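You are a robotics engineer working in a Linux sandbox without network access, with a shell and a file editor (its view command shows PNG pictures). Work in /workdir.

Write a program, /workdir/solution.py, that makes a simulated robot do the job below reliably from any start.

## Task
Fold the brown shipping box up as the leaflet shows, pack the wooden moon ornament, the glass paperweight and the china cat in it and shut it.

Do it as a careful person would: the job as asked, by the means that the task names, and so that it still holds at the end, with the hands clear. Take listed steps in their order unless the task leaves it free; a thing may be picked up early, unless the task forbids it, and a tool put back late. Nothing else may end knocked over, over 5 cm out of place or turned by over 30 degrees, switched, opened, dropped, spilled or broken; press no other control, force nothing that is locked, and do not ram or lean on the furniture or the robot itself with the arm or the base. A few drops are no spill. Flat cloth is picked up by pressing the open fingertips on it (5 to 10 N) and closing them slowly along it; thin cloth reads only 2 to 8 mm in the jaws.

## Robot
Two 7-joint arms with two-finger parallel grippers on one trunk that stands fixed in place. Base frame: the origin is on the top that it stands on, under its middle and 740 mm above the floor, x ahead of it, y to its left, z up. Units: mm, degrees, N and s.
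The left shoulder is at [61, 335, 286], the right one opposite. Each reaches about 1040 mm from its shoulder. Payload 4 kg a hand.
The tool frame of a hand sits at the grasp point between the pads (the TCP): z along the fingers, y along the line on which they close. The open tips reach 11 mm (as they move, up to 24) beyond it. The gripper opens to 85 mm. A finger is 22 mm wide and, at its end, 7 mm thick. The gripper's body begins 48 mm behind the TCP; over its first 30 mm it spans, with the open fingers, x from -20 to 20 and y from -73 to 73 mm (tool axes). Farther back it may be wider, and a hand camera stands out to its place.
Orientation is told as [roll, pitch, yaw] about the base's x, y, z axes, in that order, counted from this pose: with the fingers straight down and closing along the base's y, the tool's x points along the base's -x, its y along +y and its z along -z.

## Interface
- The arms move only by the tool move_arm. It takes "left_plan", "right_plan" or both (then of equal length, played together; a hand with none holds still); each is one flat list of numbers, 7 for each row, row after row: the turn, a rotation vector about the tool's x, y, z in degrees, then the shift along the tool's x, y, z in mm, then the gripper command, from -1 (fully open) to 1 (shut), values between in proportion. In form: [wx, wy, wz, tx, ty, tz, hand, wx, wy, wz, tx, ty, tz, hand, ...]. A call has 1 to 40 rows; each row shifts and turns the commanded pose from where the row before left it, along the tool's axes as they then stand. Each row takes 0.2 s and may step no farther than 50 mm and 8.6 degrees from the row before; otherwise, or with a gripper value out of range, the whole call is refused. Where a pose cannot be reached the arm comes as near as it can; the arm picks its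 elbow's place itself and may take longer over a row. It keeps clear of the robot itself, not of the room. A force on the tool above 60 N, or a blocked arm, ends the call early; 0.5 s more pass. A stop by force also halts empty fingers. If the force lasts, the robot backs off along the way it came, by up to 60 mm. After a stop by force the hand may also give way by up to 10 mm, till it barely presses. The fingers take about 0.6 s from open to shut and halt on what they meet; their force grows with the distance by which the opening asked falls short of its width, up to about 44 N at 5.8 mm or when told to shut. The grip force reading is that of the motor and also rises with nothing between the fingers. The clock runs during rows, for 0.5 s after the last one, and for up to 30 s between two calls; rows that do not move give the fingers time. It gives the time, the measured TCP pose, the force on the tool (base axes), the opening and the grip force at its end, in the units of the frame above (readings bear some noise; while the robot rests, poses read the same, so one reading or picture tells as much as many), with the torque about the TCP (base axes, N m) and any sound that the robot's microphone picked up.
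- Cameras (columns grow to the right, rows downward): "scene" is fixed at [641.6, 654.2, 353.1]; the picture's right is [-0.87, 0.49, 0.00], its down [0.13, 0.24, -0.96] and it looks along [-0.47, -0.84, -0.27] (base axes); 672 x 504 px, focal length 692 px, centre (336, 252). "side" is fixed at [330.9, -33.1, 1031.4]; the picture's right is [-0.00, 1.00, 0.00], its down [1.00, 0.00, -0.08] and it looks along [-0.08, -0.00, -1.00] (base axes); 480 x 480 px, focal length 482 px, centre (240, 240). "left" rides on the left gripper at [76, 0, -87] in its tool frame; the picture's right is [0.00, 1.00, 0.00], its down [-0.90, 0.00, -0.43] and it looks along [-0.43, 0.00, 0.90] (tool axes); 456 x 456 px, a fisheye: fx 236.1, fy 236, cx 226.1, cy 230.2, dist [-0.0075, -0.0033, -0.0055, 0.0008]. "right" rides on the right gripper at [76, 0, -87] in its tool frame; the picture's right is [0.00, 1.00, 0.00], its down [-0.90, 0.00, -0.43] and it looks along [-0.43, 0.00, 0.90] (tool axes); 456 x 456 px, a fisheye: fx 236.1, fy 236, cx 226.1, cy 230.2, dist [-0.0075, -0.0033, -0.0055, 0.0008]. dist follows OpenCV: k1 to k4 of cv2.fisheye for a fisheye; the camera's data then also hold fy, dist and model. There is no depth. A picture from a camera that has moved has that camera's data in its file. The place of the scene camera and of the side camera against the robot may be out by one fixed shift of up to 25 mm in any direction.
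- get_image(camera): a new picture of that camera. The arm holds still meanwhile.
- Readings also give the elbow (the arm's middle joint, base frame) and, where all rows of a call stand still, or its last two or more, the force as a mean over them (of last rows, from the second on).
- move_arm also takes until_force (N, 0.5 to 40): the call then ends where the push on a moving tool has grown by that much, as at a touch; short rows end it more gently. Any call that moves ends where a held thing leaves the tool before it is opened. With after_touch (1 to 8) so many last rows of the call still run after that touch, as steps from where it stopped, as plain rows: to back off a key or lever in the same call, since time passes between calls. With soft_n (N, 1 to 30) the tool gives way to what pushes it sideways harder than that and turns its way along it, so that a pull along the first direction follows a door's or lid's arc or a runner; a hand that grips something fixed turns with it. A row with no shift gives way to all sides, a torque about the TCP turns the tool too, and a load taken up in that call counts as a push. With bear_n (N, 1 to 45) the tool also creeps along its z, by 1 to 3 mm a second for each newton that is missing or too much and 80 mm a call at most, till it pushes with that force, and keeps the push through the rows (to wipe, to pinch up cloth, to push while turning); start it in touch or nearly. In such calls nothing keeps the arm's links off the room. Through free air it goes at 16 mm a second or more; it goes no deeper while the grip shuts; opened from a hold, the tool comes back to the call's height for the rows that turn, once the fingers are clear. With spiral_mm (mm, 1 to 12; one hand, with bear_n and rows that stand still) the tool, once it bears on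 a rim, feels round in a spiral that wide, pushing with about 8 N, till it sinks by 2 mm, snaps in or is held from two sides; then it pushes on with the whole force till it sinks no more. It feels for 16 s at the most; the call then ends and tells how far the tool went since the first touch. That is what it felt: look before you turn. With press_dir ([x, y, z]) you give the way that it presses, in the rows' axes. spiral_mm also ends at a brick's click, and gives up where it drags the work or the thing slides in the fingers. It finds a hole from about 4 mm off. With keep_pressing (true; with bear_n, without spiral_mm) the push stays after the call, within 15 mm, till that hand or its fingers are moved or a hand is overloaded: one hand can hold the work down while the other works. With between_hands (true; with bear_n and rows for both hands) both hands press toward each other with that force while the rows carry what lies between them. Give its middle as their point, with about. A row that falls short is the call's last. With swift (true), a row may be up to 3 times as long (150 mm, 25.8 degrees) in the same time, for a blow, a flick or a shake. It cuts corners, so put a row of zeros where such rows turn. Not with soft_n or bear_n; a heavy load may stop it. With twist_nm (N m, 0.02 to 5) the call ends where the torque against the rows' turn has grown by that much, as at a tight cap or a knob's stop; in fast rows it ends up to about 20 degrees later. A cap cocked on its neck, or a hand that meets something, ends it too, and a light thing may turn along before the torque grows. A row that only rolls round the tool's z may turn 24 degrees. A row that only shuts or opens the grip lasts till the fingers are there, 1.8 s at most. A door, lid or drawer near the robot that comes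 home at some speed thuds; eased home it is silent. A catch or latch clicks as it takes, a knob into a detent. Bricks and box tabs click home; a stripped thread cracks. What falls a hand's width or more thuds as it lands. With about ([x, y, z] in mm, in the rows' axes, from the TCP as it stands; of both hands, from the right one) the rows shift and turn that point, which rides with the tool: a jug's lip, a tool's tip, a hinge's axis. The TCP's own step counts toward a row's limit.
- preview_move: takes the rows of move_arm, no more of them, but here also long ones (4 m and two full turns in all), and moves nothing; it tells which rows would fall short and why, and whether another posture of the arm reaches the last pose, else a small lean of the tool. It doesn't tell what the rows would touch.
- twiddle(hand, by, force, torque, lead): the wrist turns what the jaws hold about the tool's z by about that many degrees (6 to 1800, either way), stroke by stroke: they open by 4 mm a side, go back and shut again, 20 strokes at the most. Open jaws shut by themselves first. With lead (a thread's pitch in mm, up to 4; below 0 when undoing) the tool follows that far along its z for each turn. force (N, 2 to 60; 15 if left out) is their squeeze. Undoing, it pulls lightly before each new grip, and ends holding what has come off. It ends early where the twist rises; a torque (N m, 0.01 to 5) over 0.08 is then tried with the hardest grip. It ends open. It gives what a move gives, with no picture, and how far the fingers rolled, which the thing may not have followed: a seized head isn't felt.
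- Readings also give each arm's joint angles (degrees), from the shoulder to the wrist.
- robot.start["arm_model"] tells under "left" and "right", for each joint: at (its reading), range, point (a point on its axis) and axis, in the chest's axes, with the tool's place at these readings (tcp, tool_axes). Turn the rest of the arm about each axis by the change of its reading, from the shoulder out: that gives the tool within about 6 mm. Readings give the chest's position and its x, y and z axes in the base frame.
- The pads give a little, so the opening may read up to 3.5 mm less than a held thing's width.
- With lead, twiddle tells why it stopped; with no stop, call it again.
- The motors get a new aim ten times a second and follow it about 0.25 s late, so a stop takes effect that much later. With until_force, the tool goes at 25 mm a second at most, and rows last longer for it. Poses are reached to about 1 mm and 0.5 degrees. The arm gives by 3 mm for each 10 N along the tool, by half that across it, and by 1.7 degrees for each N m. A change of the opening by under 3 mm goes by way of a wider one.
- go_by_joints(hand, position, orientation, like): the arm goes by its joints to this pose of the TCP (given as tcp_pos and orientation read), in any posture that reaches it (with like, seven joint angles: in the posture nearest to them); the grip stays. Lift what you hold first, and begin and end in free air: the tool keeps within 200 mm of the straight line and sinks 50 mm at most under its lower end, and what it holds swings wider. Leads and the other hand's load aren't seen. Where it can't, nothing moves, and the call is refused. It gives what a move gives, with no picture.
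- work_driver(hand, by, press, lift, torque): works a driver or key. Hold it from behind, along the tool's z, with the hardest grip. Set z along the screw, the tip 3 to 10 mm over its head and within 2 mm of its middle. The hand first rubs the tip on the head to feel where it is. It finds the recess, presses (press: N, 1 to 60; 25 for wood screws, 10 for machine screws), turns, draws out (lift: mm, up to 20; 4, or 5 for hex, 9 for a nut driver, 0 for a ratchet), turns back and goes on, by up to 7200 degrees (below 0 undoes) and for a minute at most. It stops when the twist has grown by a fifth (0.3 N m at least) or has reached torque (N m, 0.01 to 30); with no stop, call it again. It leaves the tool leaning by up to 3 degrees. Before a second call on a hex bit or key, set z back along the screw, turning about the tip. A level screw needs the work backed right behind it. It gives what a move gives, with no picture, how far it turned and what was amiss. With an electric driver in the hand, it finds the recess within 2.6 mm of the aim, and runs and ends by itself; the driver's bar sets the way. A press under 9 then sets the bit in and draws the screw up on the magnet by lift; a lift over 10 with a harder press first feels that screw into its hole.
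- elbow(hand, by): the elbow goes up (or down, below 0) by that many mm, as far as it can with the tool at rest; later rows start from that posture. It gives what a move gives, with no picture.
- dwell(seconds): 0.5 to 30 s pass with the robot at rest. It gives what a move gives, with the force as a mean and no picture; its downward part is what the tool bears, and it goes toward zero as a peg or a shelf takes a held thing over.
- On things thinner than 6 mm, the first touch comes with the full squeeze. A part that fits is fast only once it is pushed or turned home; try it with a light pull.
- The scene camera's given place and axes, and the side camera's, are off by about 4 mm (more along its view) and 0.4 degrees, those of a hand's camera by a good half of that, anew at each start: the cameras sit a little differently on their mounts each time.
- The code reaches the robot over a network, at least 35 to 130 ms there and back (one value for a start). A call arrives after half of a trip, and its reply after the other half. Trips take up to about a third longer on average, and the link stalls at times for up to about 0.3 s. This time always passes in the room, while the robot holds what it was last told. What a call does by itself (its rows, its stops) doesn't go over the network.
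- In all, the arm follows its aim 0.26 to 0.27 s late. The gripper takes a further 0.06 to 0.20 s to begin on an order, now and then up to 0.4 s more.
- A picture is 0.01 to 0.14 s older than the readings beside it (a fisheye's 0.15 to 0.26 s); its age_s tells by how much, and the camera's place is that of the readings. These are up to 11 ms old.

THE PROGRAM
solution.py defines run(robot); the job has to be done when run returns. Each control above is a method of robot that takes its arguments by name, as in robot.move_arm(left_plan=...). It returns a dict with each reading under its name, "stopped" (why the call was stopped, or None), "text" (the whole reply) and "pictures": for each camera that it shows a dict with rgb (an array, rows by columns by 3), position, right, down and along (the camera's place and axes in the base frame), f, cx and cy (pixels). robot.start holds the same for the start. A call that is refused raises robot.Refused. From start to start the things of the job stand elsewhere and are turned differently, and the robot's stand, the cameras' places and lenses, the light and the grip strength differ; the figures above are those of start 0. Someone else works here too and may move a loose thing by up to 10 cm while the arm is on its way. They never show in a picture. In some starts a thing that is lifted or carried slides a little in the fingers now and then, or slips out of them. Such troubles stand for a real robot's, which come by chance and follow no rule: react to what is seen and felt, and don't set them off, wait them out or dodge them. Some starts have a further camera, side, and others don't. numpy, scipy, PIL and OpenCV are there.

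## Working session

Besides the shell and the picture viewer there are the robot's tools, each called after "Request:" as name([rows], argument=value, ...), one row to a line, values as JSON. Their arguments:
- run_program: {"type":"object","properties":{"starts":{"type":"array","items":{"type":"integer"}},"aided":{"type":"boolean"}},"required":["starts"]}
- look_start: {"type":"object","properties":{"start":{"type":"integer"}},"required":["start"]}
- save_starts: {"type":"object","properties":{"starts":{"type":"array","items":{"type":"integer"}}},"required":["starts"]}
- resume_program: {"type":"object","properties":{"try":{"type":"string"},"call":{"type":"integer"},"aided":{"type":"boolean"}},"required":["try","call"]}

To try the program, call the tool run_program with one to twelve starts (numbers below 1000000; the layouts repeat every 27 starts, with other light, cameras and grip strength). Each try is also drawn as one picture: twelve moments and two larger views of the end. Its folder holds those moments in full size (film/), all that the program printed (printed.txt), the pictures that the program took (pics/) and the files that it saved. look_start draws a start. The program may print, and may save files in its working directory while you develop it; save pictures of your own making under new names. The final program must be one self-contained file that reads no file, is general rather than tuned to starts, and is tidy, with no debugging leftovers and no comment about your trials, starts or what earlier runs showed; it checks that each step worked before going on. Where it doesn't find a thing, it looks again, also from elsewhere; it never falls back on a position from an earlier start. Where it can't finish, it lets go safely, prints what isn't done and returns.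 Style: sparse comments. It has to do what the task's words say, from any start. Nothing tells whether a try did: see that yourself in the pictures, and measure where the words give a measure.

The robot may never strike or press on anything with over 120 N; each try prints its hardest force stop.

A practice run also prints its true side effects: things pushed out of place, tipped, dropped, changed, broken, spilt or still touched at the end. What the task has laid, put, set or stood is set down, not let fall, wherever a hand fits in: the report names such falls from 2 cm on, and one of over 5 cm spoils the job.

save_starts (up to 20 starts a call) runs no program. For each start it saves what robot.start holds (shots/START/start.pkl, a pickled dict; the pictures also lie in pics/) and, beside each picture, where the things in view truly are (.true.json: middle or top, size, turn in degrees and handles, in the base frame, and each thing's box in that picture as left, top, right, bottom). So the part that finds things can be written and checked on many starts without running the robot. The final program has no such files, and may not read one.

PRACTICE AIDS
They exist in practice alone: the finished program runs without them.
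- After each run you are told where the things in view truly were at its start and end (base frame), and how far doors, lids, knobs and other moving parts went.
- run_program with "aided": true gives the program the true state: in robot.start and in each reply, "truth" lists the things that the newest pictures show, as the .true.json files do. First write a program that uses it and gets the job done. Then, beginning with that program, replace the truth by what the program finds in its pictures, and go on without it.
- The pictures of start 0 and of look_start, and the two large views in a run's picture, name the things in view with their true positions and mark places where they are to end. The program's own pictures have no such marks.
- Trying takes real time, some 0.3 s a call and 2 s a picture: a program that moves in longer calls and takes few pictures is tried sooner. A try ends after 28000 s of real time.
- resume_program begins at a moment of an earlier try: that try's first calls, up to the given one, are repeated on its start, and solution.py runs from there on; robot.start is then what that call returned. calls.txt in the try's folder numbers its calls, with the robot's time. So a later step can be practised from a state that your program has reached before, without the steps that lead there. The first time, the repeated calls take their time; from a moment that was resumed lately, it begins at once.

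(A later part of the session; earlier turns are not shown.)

```bash
cd /workdir; cat src/f_plan.py; sed -n 1,330p src/g_steps.py
```

```text
# Planning

AMPLE, FAIR, LEAST = 25, 11, -9
BEYOND_FINGERS = np.r_[2:5, 7:17]


def styles(**choices):
    """All combinations of the choices, each of which maps its values to what they cost."""
    return [SimpleNamespace(**dict(zip(choices, values)), cost=sum(choices[key][v] for key, v in zip(choices, values)))
            for values in product(*choices.values())]


def leans(*sizes):
    return {(0, 0): 0} | {tuple(toward(angle, size)): size / 8 for size in sizes for angle in range(0, 360, 45)}


def any_yaw(spacing):
    return dict.fromkeys(range(0, 360, spacing), 0)


class Role:
    """The ways that one hand may take its part in a step, each as key poses in the box's frame."""

    def __init__(self, ways, path, card=(), gap=0, with_box=True):
        p, axes = stacked([stacked(path(way)) for way in ways])
        centres, radii = hand_at(p, axes, gap)
        near = np.arange(len(radii)) if p.shape[1] == 1 else BEYOND_FINGERS
        clear = np.full(len(ways), 99.)
        if len(card):
            clear = (cKDTree(card).query(centres[..., near, :])[0] - radii[near]).min((1, 2)) + 16
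        keep = np.flatnonzero(clear > min(14, clear.max() - 4))
        self.ways, self.p, self.axes, self.gap, self.with_box = [ways[k] for k in keep], p[keep], axes[keep], gap, with_box
        self.costs = np.array([way.cost for way in self.ways]) + np.maximum(AMPLE - clear[keep], 0) / 4

    def rate(self, side, box, room, arm=None):
        """Each way's margin, cost and spheres with this arm."""
        p, axes = (box.point(self.p), box.axes @ self.axes) if self.with_box else (self.p, self.axes)
        margins, centres, radii = room.margin(side, p, axes, self.gap)
        costs = self.costs
        if arm:
            costs = costs + norm(p[:, 0] - arm.aim[0]) / 300 + np.linalg.norm(axes[:, 0] - arm.aim[1], axis=(1, 2)) / 3
        return SimpleNamespace(margins=np.minimum(margins.min(1), AMPLE), costs=costs, centres=centres, radii=radii)


def parking(side):
    return [reach_to((x, side * y, 330), side * yaw) for x, y, yaw in
            ((370, 200, -60), (340, 290, -45), (370, 420, -45), (130, 660, 0), (470, 260, -90))]


PARKED = {side: Role(styles(spot=dict(enumerate([0, 0, 1, 2, 2]))), lambda way: [parking(side)[way.spot]], with_box=False)
          for side in (1, -1)}


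def arrange(step, box, room, arms=None):
    """The best choice of arms and ways for a step with the box where it is."""
    best = SimpleNamespace(score=-999, margin=-999)
    for side in step.sides:
        work = step.work.rate(side, box, room, arms and arms[side])
        if (work.margins - work.costs).max() < max(best.score, -45):
            best.score = max(best.score, min(-45, work.margins.max()) - 20)
            continue
        role = step.help or PARKED[-side]
        helper = role.rate(-side, box, room, arms and arms[-side])
        margins = np.minimum(np.minimum(work.margins[:, None], helper.margins), step.hands_apart)
        costs = work.costs[:, None] + helper.costs
        order = np.argsort(costs - margins, axis=None)[:96]
        for batch in np.array_split(order, max(1, len(order) // 8)):
            w, h = np.unravel_index(batch, costs.shape)
            if (margins - costs)[w[0], h[0]] <= best.score:
                break
            gaps = apart(work.centres[w][:, :, None], work.radii, helper.centres[h][:, None], helper.radii).min((1, 2))
            least = np.minimum(margins[w, h], gaps)
            k = (least - costs[w, h]).argmax()
            if least[k] - costs[w[k], h[k]] > best.score:
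                best = SimpleNamespace(score=least[k] - costs[w[k], h[k]], margin=least[k], side=side,
                                       work=step.work.ways[w[k]], help=role.ways[h[k]])
    return best


def setting(step, box, room):
    """How much room the card itself has for a step, and how well the table bears it."""
    clear = room.distance(box.point(step.swept)).min(initial=99) + 8
    return min(clear, room.front - box.point(step.footing)[:, 0].max())


def prospect(step, box, room):
    margin = setting(step, box, room)
    return margin - 20 if margin < LEAST else min(margin, arrange(step, box, room).score)


def slides_clear(box, places, room):
    """For each place, whether the box can slide straight there."""
    own = box.moved((0, 0, 0))
    outline, standing = np.vstack(list(own.outlines().values()))[::2], own.raised()[::2]
    stops = box.place + np.linspace(0, 1, 9)[:, None, None] * (places - box.place)
    axes, origins = turn(UP, stops[..., 2]), (stops * (1, 1, 0))[..., None, :]
    clear = room.distance(origins + outline @ np.swapaxes(axes, -1, -2), room.furniture).min(-1)
    if len(standing):
        clear = np.minimum(clear, room.distance(origins + standing @ np.swapaxes(axes, -1, -2), room.trunk).min(-1))
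    needed = np.minimum(14, clear[0] - 2 + np.linspace(0, 10, 9)[:, None])
    return (clear >= needed).all(0) & (places[:, 0] < room.front - 70)


def better_places(steps, box, room):
    """Places to which the box can slide, best first: good for the next step and for many after it."""
    values = {}

    def rate(places):
        places = np.array([place for place in places if tuple(place) not in values]).reshape(-1, 3)
        for place in places[slides_clear(box, places, room)] if len(places) else ():
            there = Frame(*place)
            least = prospect(steps[0], there, room)
            value = 5 * min(least, 18) - norm((place - box.place) * (1, 1, 2)) / 40
            for step in steps[1:]:
                if least > 2:
                    least = min(least, prospect(step, there, room))
                    value += np.clip(least, 0, 18)
            values[tuple(place)] = value
        return sorted(values, key=values.get, reverse=True)

    moves = np.array([k * axis for axis in np.eye(3) for k in (1, -1)])
    ranked = rate([*product(range(60, 400, 40), range(-300, 301, 60), box.yaw + np.arange(-90, 91, 30)),
                   *product(range(60, 400, 40), range(-270, 301, 60), box.yaw + vec(-15, 0, 15)),
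                   *(box.place + moves * (20, 30, 10))])
    for seeds, size in ((5, 1), (3, 1), (2, .5), (1, .5), (1, .3)):
        ranked = rate([vec(*seed) + move * (20, 30, 12) * size for seed in ranked[:seeds] for move in moves])
    return [vec(*place) for place in ranked]


def as_state(side, pose):
    """A pose as fingertip position, yaw and lean, with the yaw counted the way the wrist can turn."""
    yaw, lean = yaw_and_lean(pose[1])
    outward = bearing(pose[0] - WRIST * pose[1][:, 2] - SHOULDERS[side])
    return np.r_[tip_of(pose), outward + wrap(yaw - outward), lean]


def as_poses(states):
    axes = down(states[..., 3], states[..., 4:])
    return states[..., :3] - axes @ TIP, axes


def route(side, start, goal, gap, room, card, other, load=False):
    """A free way for one arm, as poses at short steps, or None. A load is kept low."""
    a, b = as_state(side, start), as_state(side, goal)
    floor, tree = min(a[2], b[2]), cKDTree(card) if len(card) else None
    pace = vec(45, 45, 40, 8, 8, 8)

    def rate(ways):
        states = (ways[:, :-1, None] + np.linspace(0, 1, 11)[:, None] * np.diff(ways, axis=1)[:, :, None]).reshape(len(ways), -1, 6)
        p, axes = as_poses(states)
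        margins, centres, radii = room.margin(side, p, axes, gap)
        margins = np.minimum(margins, apart(centres, radii, *other))
        if load:
            centres, radii = np.concatenate([p[:, :, None], centres], 2), np.r_[26, radii]
            margins = np.minimum(margins, room.distance(p) - 30)
        if tree:
            margins = np.minimum(margins, (tree.query(centres[:, :, :17], distance_upper_bound=90)[0] - radii[:17]).min(-1))
        from_ends = [margins[:, k, None] - 1 + norm((states - end) / pace) * 6 for k, end in ((0, a), (-1, b))]
        wanted = np.minimum(np.minimum(*from_ends), 14 if load else 22)
        lack = np.maximum(wanted - margins, 0)
        rows = (np.abs(np.diff(ways, axis=1)) / pace).max(-1).sum(1)
        fit = (margins > np.minimum(wanted, 8) - 4).all(1)
        return rows + 2 * lack.max(1) + 3 * lack.mean(1) + 100 * ~fit + load * states[..., 2].mean(1) / 3, fit

    ways = []
    for height, bulge in product((0, 70, 130, 200, 270, 340), (None, 270, 340, 420)):
        first, last = (np.r_[end[:2], max(end[2], height), end[3:]] for end in (a, b))
        middle = (first + last) / 2
        if bulge:
            headings = [bearing(end[:3] - SHOULDERS[side]) for end in (a, b)]
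            middle[:2] = SHOULDERS[side][:2] + toward(np.mean(headings), bulge)
        ways.append([a, first, middle, last, b])
    ways, chance = np.array(ways), np.random.default_rng(0)
    costs, fit = rate(ways)
    for attempt in range(14):
        order = costs.argsort()[:6]
        ways, costs, fit = ways[order], costs[order], fit[order]
        if fit[0] and attempt >= (5 if load else 0):
            break
        tried = np.repeat(ways, 12, 0)
        tried[:, 1:-1] += chance.normal(size=(len(tried), 3, 6)) * pace * chance.uniform(.1, 1.5, (len(tried), 3, 1)) * (1, 1, 1, 2, .8, .8)
        tried[:, 1:-1, 2], tried[..., 4:] = np.maximum(tried[:, 1:-1, 2], floor), np.clip(tried[..., 4:], -50, 50)
        ways, (costs, fit) = np.vstack([ways, tried]), (np.r_[old, new] for old, new in zip((costs, fit), rate(tried)))
    if not fit[costs.argmin()]:
        return None
    way = ways[costs.argmin()]
    states = [np.linspace(u, v, int((np.abs(v - u) / pace).max()) + 2)[1:] for u, v in zip(way, way[1:]) if norm(v - u) > 1]
    return between(start, list(zip(*as_poses(np.vstack(states))))) if states else [goal]
# The steps

HOVER = 110


def holding(spots, card, z=3):
    ways = styles(spot=spots, yaw=any_yaw(90), lean=leans(20))
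    return Role(ways, lambda way: [reach_to((*way.spot, z), way.yaw, way.lean)], card)


class Step:
    """A step of the job. The working hand makes the fold while the other holds the box down.

    Subclasses give the name, the crease angles that result, the ways of each hand and the motion.
    """
    sides, result, help, press, hold_height, gap, hover = (1, -1), {}, None, 42, 3, 0, HOVER
    footing = np.array([(x, y, 0) for x in (-60, 60) for y in (-50, 50)], float)

    def prepare(self, before):
        """Works out the card's shapes during the step, from its shape before."""
        self.before, self.after = before, before.folded(self.result)
        self.swept = np.vstack([shape.raised()[::2] for shape in self.shapes()])

    def shapes(self):
        return [self.before, self.after]

    def card_except(self, *names):
        return self.before.folded(dict.fromkeys(names, 0)).raised()

    @cached_property
    def hands_apart(self):
        if not self.help:
            return AMPLE
        (work, a), (helper, b) = (hand_at(role.p, role.axes, role.gap) for role in (self.work, self.help))
        return np.array([apart(way[:, None, None], a, helper, b).min((0, 2)) for way in work])

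    def starts(self, plan):
        """The poses, in the box's frame, from which the two hands begin."""
        return raised_to(self.path(plan.work)[0], self.hover), self.help and raised_to(self.hold_pose(plan.help), HOVER)

    def hold_pose(self, way):
        return reach_to((*way.spot, self.hold_height), way.yaw, way.lean)

    def perform(self, job, plan):
        worker, helper = job.arms[plan.side], job.arms[-plan.side]
        if self.help:
            job.hold(helper, self.hold_pose(plan.help), self.press)
        self.motion(job, worker, plan.work)

    def role(self, ways, card):
        return Role(ways, lambda way: [raised_to(self.path(way)[0], self.hover), *self.path(way)], card, self.gap)


class Crease(Step):
    """Catches a flat panel by its edge, lifts it and bends it far enough to stay at its angle."""

    def __init__(self, name, panel, middle, width, offsets, bend, rest, spots):
        self.name, self.panel, self.width, self.bend, self.result = name, panel, width, bend, {panel: rest}
        self.offsets, self.spots = offsets, spots
        self.frame = Frame(*middle, bearing(vec(*PANELS[panel][2])))
        self.footing = self.frame.point([(width + 32, 0, 0), (-100, 0, 0)])

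    def shapes(self):
        return [self.before.folded({self.panel: angle}) for angle in (45, 90, self.bend)]

    @cached_property
    def work(self):
        ways = styles(along=self.offsets, yaw={0: 0, 180: .5}, tilt={0: 0, 12: 2, -12: 2, 22: 6, -22: 6})
        return self.role(ways, self.before.raised())

    @cached_property
    def help(self):
        spots = {tuple(self.frame.point([*spot, 0])[:2]): cost for spot, cost in self.spots.items()}
        return holding(spots, np.vstack([shape.raised() for shape in self.shapes()]))

    def pose(self, way, out, z, lean=6):
        return self.frame.pose(reach_to((out, way.along, z), way.yaw, (-lean, way.tilt), (-11, 0)))

    def path(self, way):
        end = self.width * cosd(self.bend)
        return [self.pose(way, self.width + 9, 0), self.pose(way, .7 * self.width, .7 * self.width),
                self.pose(way, end, 25, 0), self.pose(way, end, 15, 0)]

    def motion(self, job, arm, way):
        w, k, angle = self.width, self.width / 45.5, job.box.angles[self.panel]
        outward = job.box.axes @ self.frame.axes[:, 0]
        ground = beyond = 0

        def stroke(*points):
            job.move(arm, *[job.box.pose(self.pose(way, out + beyond, z + ground, *lean)) for out, z, *lean in points])

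        if angle < 22:
            ground = job.touch(arm, job.box.pose(self.pose(way, w + 9, 0)))
            out = w - 13
            stroke((w + 4, -.5), (w - .5, -1), (w - 6.5, -1.5), (out, -2))
            for _ in range(3):
                lack = 21 - arm.force @ outward
                if lack > 2:
                    out -= min(8, lack)
                    stroke((out, -2))
            give = arm.lag @ outward
            beyond = out + give - w
            job.note('edge', beyond=beyond, give=give, ground=ground, force=arm.force @ outward)
            if arm.force @ outward < 13 or not -16 < beyond < 8:
                raise Trouble('the finger missed the edge')
            stroke(*[(w * cosd(t) - give * share, w * sind(t) - 2) for t, share in
                     ((3, 1), (6, 1), (10, 1), (14, 1), (18, 1), (22, 1), (26, .95), (31, .85), (36, .75), (42, .6))])
        else:
            stroke((w * cosd(angle) + 14, 60, 3), (w * cosd(angle) + 12, min(29 * k, w * sind(angle) - 10), 3))
        stroke(*[(out * k, 29 * k, lean) for out, lean in ((19, 5), (14, 4), (9, 2), (4, 0), (-2, 0))
                 if out * k < w * cosd(angle) + 10])
        if self.bend > 135:
            out, z = -.85 * w - 10, w * sind(self.bend) + 1
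            stroke(*[(u * k, v * k, 0) for u, v in ((-9, 30), (-17, 30), (-27, 28), (-38, 24))],
                   *[(out, max(z, v * k), 0) for v in (20, 13, 0)])
            job.dwell(6)
            stroke(*[(u * k, v * k, 0) for u, v in ((-36, 26), (-23, 34), (-9, 38), (6, 38), (21, 38))])
        else:
            job.dwell(1)
            stroke(*[(out, 24, 0) for out in (6, 12, 20, 30, 40)])

    def done(self, job):
        angle = job.measure(self.panel, range(0, 125, 8))
        return angle > (74 if self.bend > 135 else 28)


class Ear(Step):
    """Sweeps one of the side walls' ears round into the box."""
    press = 15

    def __init__(self, name, panel, across, end):
        self.name, self.panel, self.across, self.end, self.result = name, panel, across, end, {panel: 90}

    def shapes(self):
        return [self.before.folded({self.panel: angle}) for angle in (-35, 30, 90, 150)]

    @cached_property
    def work(self):
        return self.role(styles(yaw=any_yaw(90), lean=leans(14)), self.card_except(self.panel))

    @cached_property
    def help(self):
        spots = {(x, y): abs(x) / 40 for x, y in ((0, 220), (-55, 190), (55, 190), (0, -150), (-60, -150), (60, -150))}
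        return holding(spots | {(0, -self.end * 30): 1}, np.vstack([shape.raised() for shape in self.shapes()]))

    def pose(self, way, angle, clear):
        along, behind = vec(-self.across * sind(angle), self.end * cosd(angle)), vec(self.across * cosd(angle), self.end * sind(angle))
        half = np.abs(vec(*behind, 0) @ down(way.yaw)[:, :2]) @ (11, 4.6)
        slant = min(0, behind @ way.lean) * -.3
        spot = vec(self.across * 100, self.end * 73.4) + 40 * along + (1.5 + half + slant + clear) * behind
        return reach_to((*spot, 9 + norm(vec(*way.lean)) / 7), way.yaw, way.lean)

    def path(self, way):
        return [self.pose(way, angle, 0) for angle in (-50, 20, 90, 150)]

    def motion(self, job, arm, way):
        first = min(job.box.angles[self.panel], 40) - 12

        def stroke(angles, clear):
            job.move(arm, *[job.box.pose(self.pose(way, angle, clear)) for angle in angles])

        start = job.box.pose(self.pose(way, first, 10))
        job.move(arm, raised_to(start, 65), raised_to(start, 30), start, step=20, rest=0)
        stroke([*np.arange(first + 5, 90, 15), *np.linspace(100, 150, 5)], -1)
        job.dwell(3)
        stroke(np.linspace(150, 80, 5), 2)

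    def done(self, job):
        return job.measure(self.panel, range(-50, 111, 10)) > 55


def rolled_edge(*angles):
    """Where the free edge of the front's three panels goes as their creases bend: inward and up."""
    slopes, lengths = np.cumsum(angles), vec(45, 6.7, 44)
    return vec(95.7 - lengths @ cosd(slopes), lengths @ sind(slopes))


class FrontUp(Step):
    """One open finger lifts the front's free edge by friction, so that the other gets under it and raises it."""
    name, result, gap = 'raising the front', {'front': 48, 'rim': 2, 'inner': 1}, WIDE
    footing = np.array([(-90, -205, 0), (90, -205, 0), (0, 60, 0)], float)

    def shapes(self):
        return [self.before.folded({'front': angle}) for angle in (20, 50, 95)]

    @cached_property
    def work(self):
        return self.role(styles(hand={1: 0, -1: 0}, yaw={-90: 0, 90: .5}, lean={0: 0, 10: 4, -10: 6}), ())

    @cached_property
    def help(self):
        spots = {(0, 50): 0, (-40, 50): 1, (40, 50): 1, (0, 25): 0, (-45, 20): 1, (45, 20): 1}
        return holding(spots, np.vstack([shape.raised() for shape in self.shapes()]))

    @staticmethod
    def pose(way, finger, y, z, roll=0, skew=0):
        k = way.hand
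        pose = reach_to((0, 0, z), way.yaw, (-k * roll, way.lean), (finger * k * 45.5, 11), OPEN_TIP)
        return Frame(k * (43 + finger * 45.5), y, k * skew).pose(pose)

    def path(self, way):
        return [self.pose(way, 1, -183, 0), self.pose(way, -1, -140, 50), self.pose(way, -1, -76, 64)]

    def motion(self, job, arm, way):
        def stroke(*poses, spin=8):
            job.move(arm, *[job.box.pose(self.pose(way, *pose)) for pose in poses], spin=spin)

        def edge(angles, push, drop=0):
            return vec(push - 171, ground - drop) + rolled_edge(*angles)

        angle = job.box.angles['front']
        if angle < 18:
            ground = job.touch(arm, job.box.pose(self.pose(way, 1, -183, 0, -1, 4)))
            y = -174
            stroke(*[(1, u, ground - .3, -1, 4) for u in (-180, -177, y)])
            while arm.force @ job.box.axes[:, 1] > -4 and y < -163:
                y += 2
                stroke((1, y, ground - .3, -1, 4))
            force = -arm.force @ job.box.axes[:, 1]
            push = y + 171 + (9 - force) / 1.35
            job.note('front edge', y=y, force=force, push=push, ground=ground)
            stroke((1, *edge((0, 0, 0), push, 1), -1, 4), *[(1, *edge((t, t, t), push), -1, 4) for t in (2, 4, 6)])
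            stroke((1, *edge((6, 6, 6), push), 8, 4), spin=5)
            drop = 91 * sind(8)
            stroke((1, *edge((6, 6, 6), push), 8, 0), (-1, *edge((6, 6, 6), push, drop), 8, -3), spin=2)
            stroke((-1, *edge((10, 9, 8), push - .5, drop), 4, -3), (-1, *edge((15, 12, 11), push - .5, drop), 0, -2),
                   *[(-1, *edge((t, 14, 12), push - .5, drop + more)) for t, more in ((22, 0), (30, 0), (40, 3), (50, 8))])
        else:
            y, z = -76.5 - 95 * cosd(angle), max(6, min(64, 95 * sind(angle) - 20))
            stroke((-1, y - 14, 90), (-1, y - 14, z), (-1, y + 8, z))
        stroke((-1, -112, 68), (-1, -98, 66), (-1, -86, 64), (-1, -76, 64))
        job.dwell(3)
        stroke((-1, -100, 60), (-1, -135, 55), (-1, -165, 55), (-1, -180, 60))

    def done(self, job):
        return job.measure('front', range(0, 91, 8)) > 32


class RollOver(Step):
    """Rolls the front over the ears and down, then presses its rim till the tabs click into the floor."""
    name, result, hover = 'locking the front', {'front': 89, 'rim': 89, 'inner': 90}, 120

    def shapes(self):
        return [self.before, self.before.folded({'front': 92, 'rim': 20}), self.before.folded({'front': 90, 'rim': 90}), self.after]

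    @cached_property
    def work(self):
        return self.role(styles(x={0: 0, 15: 1.5, -15: 1.5}, yaw={-90: 0, 90: .5}, tilt={0: 0, 12: 2.5, -12: 2.5}), ())

    @cached_property
    def help(self):
        spots = {(0, 58): 0, (-40, 55): 1, (40, 55): 1, (0, 100): 3}
        return holding(spots, np.vstack([shape.raised() for shape in self.shapes()]))

    @staticmethod
    def pose(way, y, z, lean=0):
        return reach_to((way.x, y, z), way.yaw, (way.tilt, lean), (0, -11))

    def path(self, way):
        return [self.pose(way, -186, 62), self.pose(way, -92, 84), self.pose(way, -36, 68),
                self.pose(way, -40, 32), self.pose(way, -55, 14, 8), self.pose(way, -70, 12, 12)]

    def motion(self, job, arm, way):
        helper, forward = job.arms[-arm.side], job.box.axes[:, 1]

        def stroke(*points):
            job.move(arm, *[job.box.pose(self.pose(way, *point)) for point in points])

        def arc(angle, radius, push=1):
            return (-72 + radius * cosd(angle) - push * sind(angle),
                    47 + max(0, 2 - angle / 15) - radius * sind(angle) - push * cosd(angle), max(0, angle - 30) / 5)

        if job.box.angles['rim'] < 50:
            angle = job.box.angles['front']
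            y, z = -76.5 - 95 * cosd(angle) - 38, min(62, 95 * sind(angle) - 12)
            stroke((y, 100), (y, z), *[point for point in ((-162, 62), (-142, 70)) if point[0] > y],
                   (-122, 78), (-102, 83), (-84, 84), (-70, 80))
            stroke((-58, 73), (-47, 69), (-36, 68))
            stroke((-39, 67), (-43, 66), (-43, 66), (-41.5, 58), (-41.5, 58), (-40.5, 50))
        else:
            stroke((-25, 100), (-25, 60))
        held = helper.pose[0]
        for angle in (30, 60, 90):
            stroke(*[arc(t, 32 + t / 15) for t in (angle - 20, angle - 10, angle)])
            job.note('roll', angle=angle, force=job.box.axes.T @ arm.force)
            if norm(arm.force) > 32:
                stroke((-30, 60))
                raise Trouble('the inner wall jammed')
        for push in range(7, 45, 5):
            stroke(arc(90, 38, push))
            reached = -72 - push + (arm.lag - helper.pose[0] + held) @ forward
            job.note('push', push=push, reached=reached, force=job.box.axes.T @ arm.force)
            if reached < -71 or norm(arm.force) > 38:
                break
        slid = (helper.pose[0] - held) @ forward
        stroke((-72 + slid, 10, 12), (-62 + slid, 11, 12), (-50 + slid, 14, 10), (-48 + slid, 70))
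        clicks = job.clicks
        job.touch(arm, job.box.pose(reach_to((way.x, -73 + slid, 48), way.yaw)), above=14)
        for _ in range(6):
            if arm.force[2] < 27:
                job.move(arm, shifted(arm.aim, -3 * UP))
        job.note('rim', z=tip_of(arm.pose)[2], force=arm.force, clicks=job.clicks - clicks)
        self.seated = tip_of(arm.pose)[2] < 50 and arm.force[2] > 20
        job.box = job.box.folded(self.result)

    def done(self, job):
        if job.measure('front', range(40, 91, 7)) > 80 and job.clicks >= 2:
            job.box = job.box.folded(self.result)
            return True
        return False


def lid_edge(way, angle, lean, drop=15):
    """A closed hand behind the far edge of the lid, with the back and lid raised as one."""
    return reach_to((way.x, 76.5 + 189 * cosd(angle), 1.5 + 189 * sind(angle) - drop), way.yaw, (way.tilt, lean), (0, -11))


class BackUp(Step):
    """Lifts the lid by its flap, then pushes the back up from behind so that it stays raised."""
    name, result, press, gap = 'raising the back', {'back': 41}, 25, 30

    def shapes(self):
        return [self.before.folded({'back': angle}) for angle in (0, 30, 60, 90)]

    @cached_property
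    def work(self):
        return self.role(styles(x={0: 0, 35: 1, -35: 1}, grip={0: 0, 180: 0}, yaw={90: 0}, tilt={0: 0, 14: 2, -14: 2}), ())

    @cached_property
    def help(self):
```

```bash
cd /workdir; sed -n 331,640p src/g_steps.py
```

```text
        return holding({(0, -20): 0, (-35, -20): .5, (35, -20): .5}, np.vstack([shape.raised() for shape in self.shapes()]))

    @staticmethod
    def pinch(way, angle):
        p, axes = reach_to((way.x, 261, 20), way.grip, (way.tilt, -8), end=14 * UP)
        hinge = vec(way.x, 76.5, 1.5)
        return hinge + turn(X, angle) @ (p - hinge) * (1 + angle / 1500), turn(X, .9 * angle) @ axes

    def path(self, way):
        return [self.pinch(way, 0), self.pinch(way, 36), lid_edge(way, 5, 0), lid_edge(way, 50, 8), lid_edge(way, 94, 16)]

    def motion(self, job, arm, way):
        def stroke(*poses, **options):
            job.move(arm, *[job.box.pose(pose) for pose in poses], **options)

        angle = job.box.angles['back']
        if angle < 6:
            stroke(raised_to(self.pinch(way, 0), 55), self.pinch(way, 0), step=15, rest=0)
            job.grip(arm, 0)
            if not 1 < arm.gap < 7:
                job.grip(arm, self.gap)
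                raise Trouble('the fingers missed the flap')
            stroke(*[self.pinch(way, t) for t in range(4, 37, 4)])
            job.dwell(3)
            stroke(*[self.pinch(way, t) for t in range(32, 15, -4)])
            job.grip(arm, self.gap)
            job.move(arm, shifted(arm.aim, -55 * arm.aim[1][:, 2]), rest=0)
            angle = 7
        start = shifted(lid_edge(way, angle, 0), 16 * Y)
        arm.opening = 0
        job.travel({arm: job.box.pose(raised_to(start, 110 + 2 * angle))})
        stroke(start, *[lid_edge(way, t, max(0, t - 40) / 3.4) for t in (7, 12, 17, 23, 30, 40, 50, 60, 70, 80, 88, 94) if t >= angle], step=30)
        job.dwell(5)
        stroke(*[lid_edge(way, t, max(0, t - 40) / 4) for t in (80, 70, 60, 50, 40, 32)], shifted(lid_edge(way, 32, 0), vec(0, 20, 70)))

    def done(self, job):
        return job.measure('back', range(0, 71, 5)) > 28


class Carry(Step):
    """The ways to take an ornament from where it stands to a spot in the box."""
    gap = 70

    def __init__(self, ornament, box, slot):
        self.place, self.slot, self.box = ornament.place, slot, box
        turned = {90: 0, 270: 0, 0: 3, 180: 3} if abs(slot[0]) < 20 else {0: 0, 180: 0}
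        ways = styles(yaw=any_yaw(ornament.turns), turn=turned, lean={0: 0} | {s * k: k / 5 for s in (1, -1) for k in (12, 24, 34, 44)})
        self.work = Role(ways, self.path, box.raised(), self.gap, with_box=False)

    @staticmethod
    def grasp(frame, yaw, lean, z):
        return frame.pose(reach_to((0, 0, z + 13 + abs(lean) / 7), yaw, toward(yaw, lean), end=10 * UP))

    def taking(self, way, z=0):
        return self.grasp(self.place, way.yaw, way.lean, z)

    def setting(self, way, z=0):
        return self.grasp(self.box.inner(*self.slot, 0), way.turn, way.lean, z + 3)

    def path(self, way):
        return [self.taking(way, 85), self.taking(way), self.setting(way, 62), self.setting(way)]


class Pack(Step):
    """Sets an ornament down in the box."""
    hover = 140

    def __init__(self, ornament, side):
        self.name, self.ornament, self.sides = f'packing the {ornament.name}', ornament, (side,)

    @cached_property
    def work(self):
        return self.role(styles(yaw={0: 0, 180: 0}), ())

    def path(self, way):
        return [reach_to((self.ornament.slot, 0, 5), way.yaw)]

    def free_slot(self, job):
        others = [job.box.local(other.place.origin)[:2] for other in job.ornaments if other.packed]
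        slots = vec(*product(range(-62, 63, 4), range(-24, 37, 6)))
        room = np.min([np.full(len(slots), 56), *(np.abs(slots - other).max(1) for other in others)], 0)
        return slots[(room - norm(slots - (self.ornament.slot, 0)) / 20).argmax()]

    def aim(self, job):
        """Brings an open hand over the ornament, as often as it turns out to stand elsewhere."""
        for _ in range(4):
            expected = self.ornament.place or job.search(self.ornament)
            job.update_room(self.ornament)
            carry = Carry(self.ornament, job.box, self.free_slot(job))
            plan = arrange(carry, job.box, job.room, job.arms)
            job.note('carry', plan=plan)
            if plan.margin < LEAST:
                raise Trouble('no hand can get at it')
            arm = job.arms[plan.side]
            arm.opening = 78
            job.update_room()
            job.travel({job.arms[-plan.side]: parking(-plan.side)[plan.help.spot], arm: carry.taking(plan.work, 85)})
            place = job.sight(self.ornament, job.look(arm))
            if place and norm(place.origin - expected.origin) < 20:
                turn_by = (place.yaw - expected.yaw + self.ornament.turns / 2) % self.ornament.turns - self.ornament.turns / 2
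                if abs(turn_by) < 16:
                    carry.place = Frame(*place.origin[:2], expected.yaw + turn_by * (self.ornament.turns > 30))
                    return arm, carry, plan.work
        raise Trouble('it was not where it was last seen')

    def perform(self, job, plan):
        ornament = self.ornament
        arm, carry, way = self.aim(job)
        job.move(arm, carry.taking(way, 42), step=25)
        expected = ornament.place
        if not job.sight(ornament, job.look(arm)) or norm(ornament.place.origin - expected.origin) > 9:
            raise Trouble('it was moved')
        if job.move(arm, carry.taking(way), step=5, until_force=5):
            raise Trouble('a finger came down on something')
        job.grip(arm, 0)
        width = arm.gap
        job.note('grasp', gap=width, force=arm.force)
        try:
            if not ornament.width - 7 < width < ornament.width + 9:
                raise Trouble('the fingers missed it')
            arm.carrying = True
            job.update_room(ornament)
            job.move(arm, carry.taking(way, 16), step=8)
            for _ in range(2):
                job.travel({arm: carry.setting(way, 62)})
                if arm.gap < width - 8:
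                    raise Trouble('it slipped out of the fingers')
                moved = job.locate(job.look())
                carry.box = job.box
                if moved < 10:
                    break
            job.move(arm, carry.setting(way, 62), carry.setting(way, 22), step=15, rest=1)
            job.move(arm, carry.setting(way, -6), step=3, until_force=2.5)
            job.note('set', z=arm.pose[0][2] - carry.setting(way)[0][2], gap=arm.gap)
            ornament.place = job.box.inner(*carry.slot, way.turn)
        except Trouble:
            job.put_down(arm)
            raise
        finally:
            arm.carrying = False
        job.grip(arm, width + 12)
        job.move(arm, carry.setting(way, 20), carry.setting(way, 100), step=20)

    def done(self, job):
        place = self.ornament.place and job.sight(self.ornament, job.views)
        x, y = job.box.local(place.origin)[:2] if place else (999, 999)
        self.ornament.packed = abs(x) < 70 and -40 < y < 52
        job.update_room()
        return self.ornament.packed


class Preclose(Step):
    """Bends the lid over the box, up to where its wings would meet the sides, so that its crease takes a set."""
    name, result, press, hold_height, hover = 'creasing the lid', {'back': 49, 'lid': 28}, 20, 48, 170

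    def shapes(self):
        return [self.before, self.before.folded({'back': 80}), self.before.folded({'back': 90, 'lid': 50})]

    @cached_property
    def work(self):
        return self.role(styles(x={0: 0, 30: 1, -30: 1}, yaw={90: 0, -90: 4}, tilt={0: 0, 14: 2, -14: 2}), ())

    @cached_property
    def help(self):
        ways = styles(x={0: 0, 45: .5, -45: .5}, yaw={-90: 0}, tilt={0: 0, 15: 2, -15: 2}, lean={-12: 0, -22: 1})
        return Role(ways, lambda way: [self.hold_pose(way)])

    def hold_pose(self, way):
        return reach_to((way.x, -74, 48), way.yaw, (way.tilt, way.lean), (0, 11))

    @staticmethod
    def on_lid(way, slope):
        return reach_to((way.x, 78 - 120 * cosd(slope) + 1.5 * sind(slope), 46.5 + 120 * sind(slope) + 1.5 * cosd(slope)),
                        way.yaw, (way.tilt, 15), (0, -11))

    def path(self, way):
        return [shifted(lid_edge(way, 30, 0), 14 * Y), lid_edge(way, 70, 12), self.on_lid(way, 80), self.on_lid(way, 40)]

    def motion(self, job, arm, way):
        def stroke(*poses):
            job.move(arm, *[job.box.pose(pose) for pose in poses])

        stroke(self.path(way)[0], *[lid_edge(way, t, t / 6) for t in (40, 50, 60, 70, 80)],
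               *[self.on_lid(way, slope) for slope in (95, 85, 75, 65, 55, 48, 43, 39)])
        job.dwell(6)
        stroke(*[self.on_lid(way, slope) for slope in (45, 55, 65, 75, 85, 95, 105)], lid_edge(way, 60, 10),
               shifted(lid_edge(way, 60, 10), vec(0, 20, 60)))

    def done(self, job):
        job.measure('lid', range(0, 51, 6))
        return job.box.angles['back'] + job.box.angles['lid'] > 58


class TuckWings(Step):
    """Both hands squeeze the wings in and carry the lid down till the wings are inside the walls."""
    name, result, hover = 'tucking the wings in', {'back': 76, 'lid': 76, 'wing+': 88, 'wing-': 88}, 190

    def shapes(self):
        return [self.before, self.before.folded({'back': 75, 'lid': 45}), self.after]

    def hand(self, across):
        ways = styles(across={across: 0}, yaw={0: 0, 180: 0})
        return Role(ways, lambda way: [raised_to(self.path(way)[0], self.hover), *self.path(way)])

    work = cached_property(lambda self: self.hand(1))
    help = cached_property(lambda self: self.hand(-1))

    @staticmethod
    def pose(way, back, lid, half, depth, tilt, lean):
        slope, k = back + lid, way.across
        y, z = vec(76.5, 1.5) + toward(back, 45) + toward(slope, 92) + toward(slope + 90, depth)
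        p, axes = reach_to((0, 0, 0), way.yaw, (lean * k, 0), (-11 * k, 0))
        return vec(k * half, y, z) + turn(X, -tilt) @ p, turn(X, -tilt) @ axes

    def path(self, way):
        return [self.pose(way, 49, 28, 138, 0, -23, 3), self.pose(way, 49, 28, 95, 17, -23, 14),
                self.pose(way, 80, 45, 95, 17, -5, 14), self.pose(way, 90, 74, 95, 17, 0, 14), self.pose(way, 90, 74, 115, 17, 0, 14)]

    def starts(self, plan):
        return [raised_to(self.path(way)[0], self.hover) for way in (plan.work, plan.help)]

    def perform(self, job, plan):
        ways = {job.arms[plan.side]: plan.work, job.arms[-plan.side]: plan.help}
        back, lid = job.box.angles['back'], job.box.angles['lid']
        wing, tilt = min(job.box.angles['wing+'], job.box.angles['wing-'], 50) - 5, max(-30, min(0, 54 - back - lid))

        def stroke(*points, step=45):
            job.play({arm: between(arm.aim, [job.box.pose(self.pose(way, *point)) for point in points], step) for arm, way in ways.items()})
            job.note('tuck', at=points[-1], forces=[job.box.axes.T @ arm.force for arm in ways])

        def depth(angle):
            return 15 - 37.4 * (1 - sind(angle))

        stroke((back, lid, 108 + 37.4 * cosd(wing), depth(wing), tilt, 3), step=20)
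        stroke(*[(back, lid, 96 + 37.4 * cosd(t) - 3.5 * k, depth(t), tilt, 3)
                 for k, t in zip(np.linspace(0, 1, 9), np.linspace(wing, 90, 9))])
        half = 92.5
        stroke((back, lid, half, 17, tilt, 14))
        for _ in range(2):
            half = 95.3 - np.mean([way.across * arm.lag @ job.box.axes[:, 0] for arm, way in ways.items()])
            stroke((back, lid, half, 17, tilt, 14))
        if min(way.across * arm.force @ job.box.axes[:, 0] for arm, way in ways.items()) < 2:
            stroke((back, lid, 135, 10, tilt, 8))
            raise Trouble('the fingers missed the wings')
        stroke(*[(back + (90 - back) * k, lid + (48 - lid) * k, half, 17, tilt * (1 - k), 14) for k in np.linspace(0, 1, 15)[1:]])
        for angle in (54, 60, 66, 74):
            stroke((90, angle - 3, half, 17, 0, 14), (90, angle, half, 17, 0, 14))
            if sum(arm.force[2] for arm in ways) > 14:
                break
        stroke(*[(90, angle, out, 17, 0, 14) for out in (96, 102, 115)])

    def done(self, job):
        return job.choose([self.after.angles, self.before.angles]) == 0


class Shut(Step):
    """Presses the lid home."""
    name, result, hover = 'shutting the lid', {'back': 90, 'lid': 91}, 150

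    @cached_property
    def work(self):
        return self.role(styles(yaw=any_yaw(45), lean=leans(15)), ())

    @staticmethod
    def pose(way, z):
        return reach_to((0, -40, z + norm(vec(*way.lean)) / 7), way.yaw, way.lean)

    def path(self, way):
        return [self.pose(way, 120), self.pose(way, 45)]

    def motion(self, job, arm, way):
        job.move(arm, job.box.pose(self.pose(way, 120)), job.box.pose(self.pose(way, 85)), step=15)
        for z in (75, 65, 58, 52, 47, 43):
            job.move(arm, job.box.pose(self.pose(way, z)), step=5)
            job.note('shut', z=z, force=arm.force)
            if arm.force[2] > 12:
                break
        self.home = job.box.pose(self.pose(way, 49))[0][2] > arm.pose[0][2]
        job.dwell(3)
        job.move(arm, shifted(arm.aim, 25 * UP), step=5)

    def done(self, job):
        return self.home and job.choose([self.after.angles, self.before.angles]) == 0


def all_steps(things, side):
    """The job's steps, in groups within which the order is free."""
    floor = {(x, y): (159 + x) / 25 + abs(y) / 40 for x in (-159, -125, -99) for y in (0, 45, -45)}
    lid = {(-140, 0): 0, (-140, -45): 1, (-140, 35): 1, (-110, -50): 2, (-110, 35): 2}
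    walls = [Crease(f'folding the {name} side up', 'side' + tag, (99 * s, 0), 45.5, {0: 0, 35: 2, -35: 2}, 156, 87, floor)
             for name, tag, s in (('right', '+', 1), ('left', '-', -1))]
    ears = [Ear(f'folding the {name} {end} ear in', f'{end} ear{tag}', s, e)
            for end, e in (('front', -1), ('back', 1)) for name, tag, s in (('right', '+', 1), ('left', '-', -1))]
    wings = [Crease(f'creasing the {name} wing', 'wing' + tag, (94.6 * s, 207), 37.4, {0: 0, 20: 1.5, -20: 1.5}, 92, 46,
                    {(u, v * s): cost for (u, v), cost in lid.items()}) for name, tag, s in (('right', '+', 1), ('left', '-', -1))]
    flap = Crease('creasing the flap', 'flap', (0, 264.6), 38.4, {0: 0, 40: 1, -40: 1}, 171, 98,
                  {(-125, 0): 0, (-125, 45): 1, (-125, -45): 1})
    groups = [walls, ears, [FrontUp()], [RollOver()], wings + [flap], [BackUp()], *([Pack(thing, side)] for thing in things),
              [Preclose()], [TuckWings()], [Shut()]]
    shape = Box(0, 0, 0)
    for group in groups:
        before, shape = shape, shape.folded({name: angle for step in group for name, angle in step.result.items()})
        for step in group:
            step.prepare(shape.folded({name: before.angles[name] for name in step.result}))
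    return groups
```

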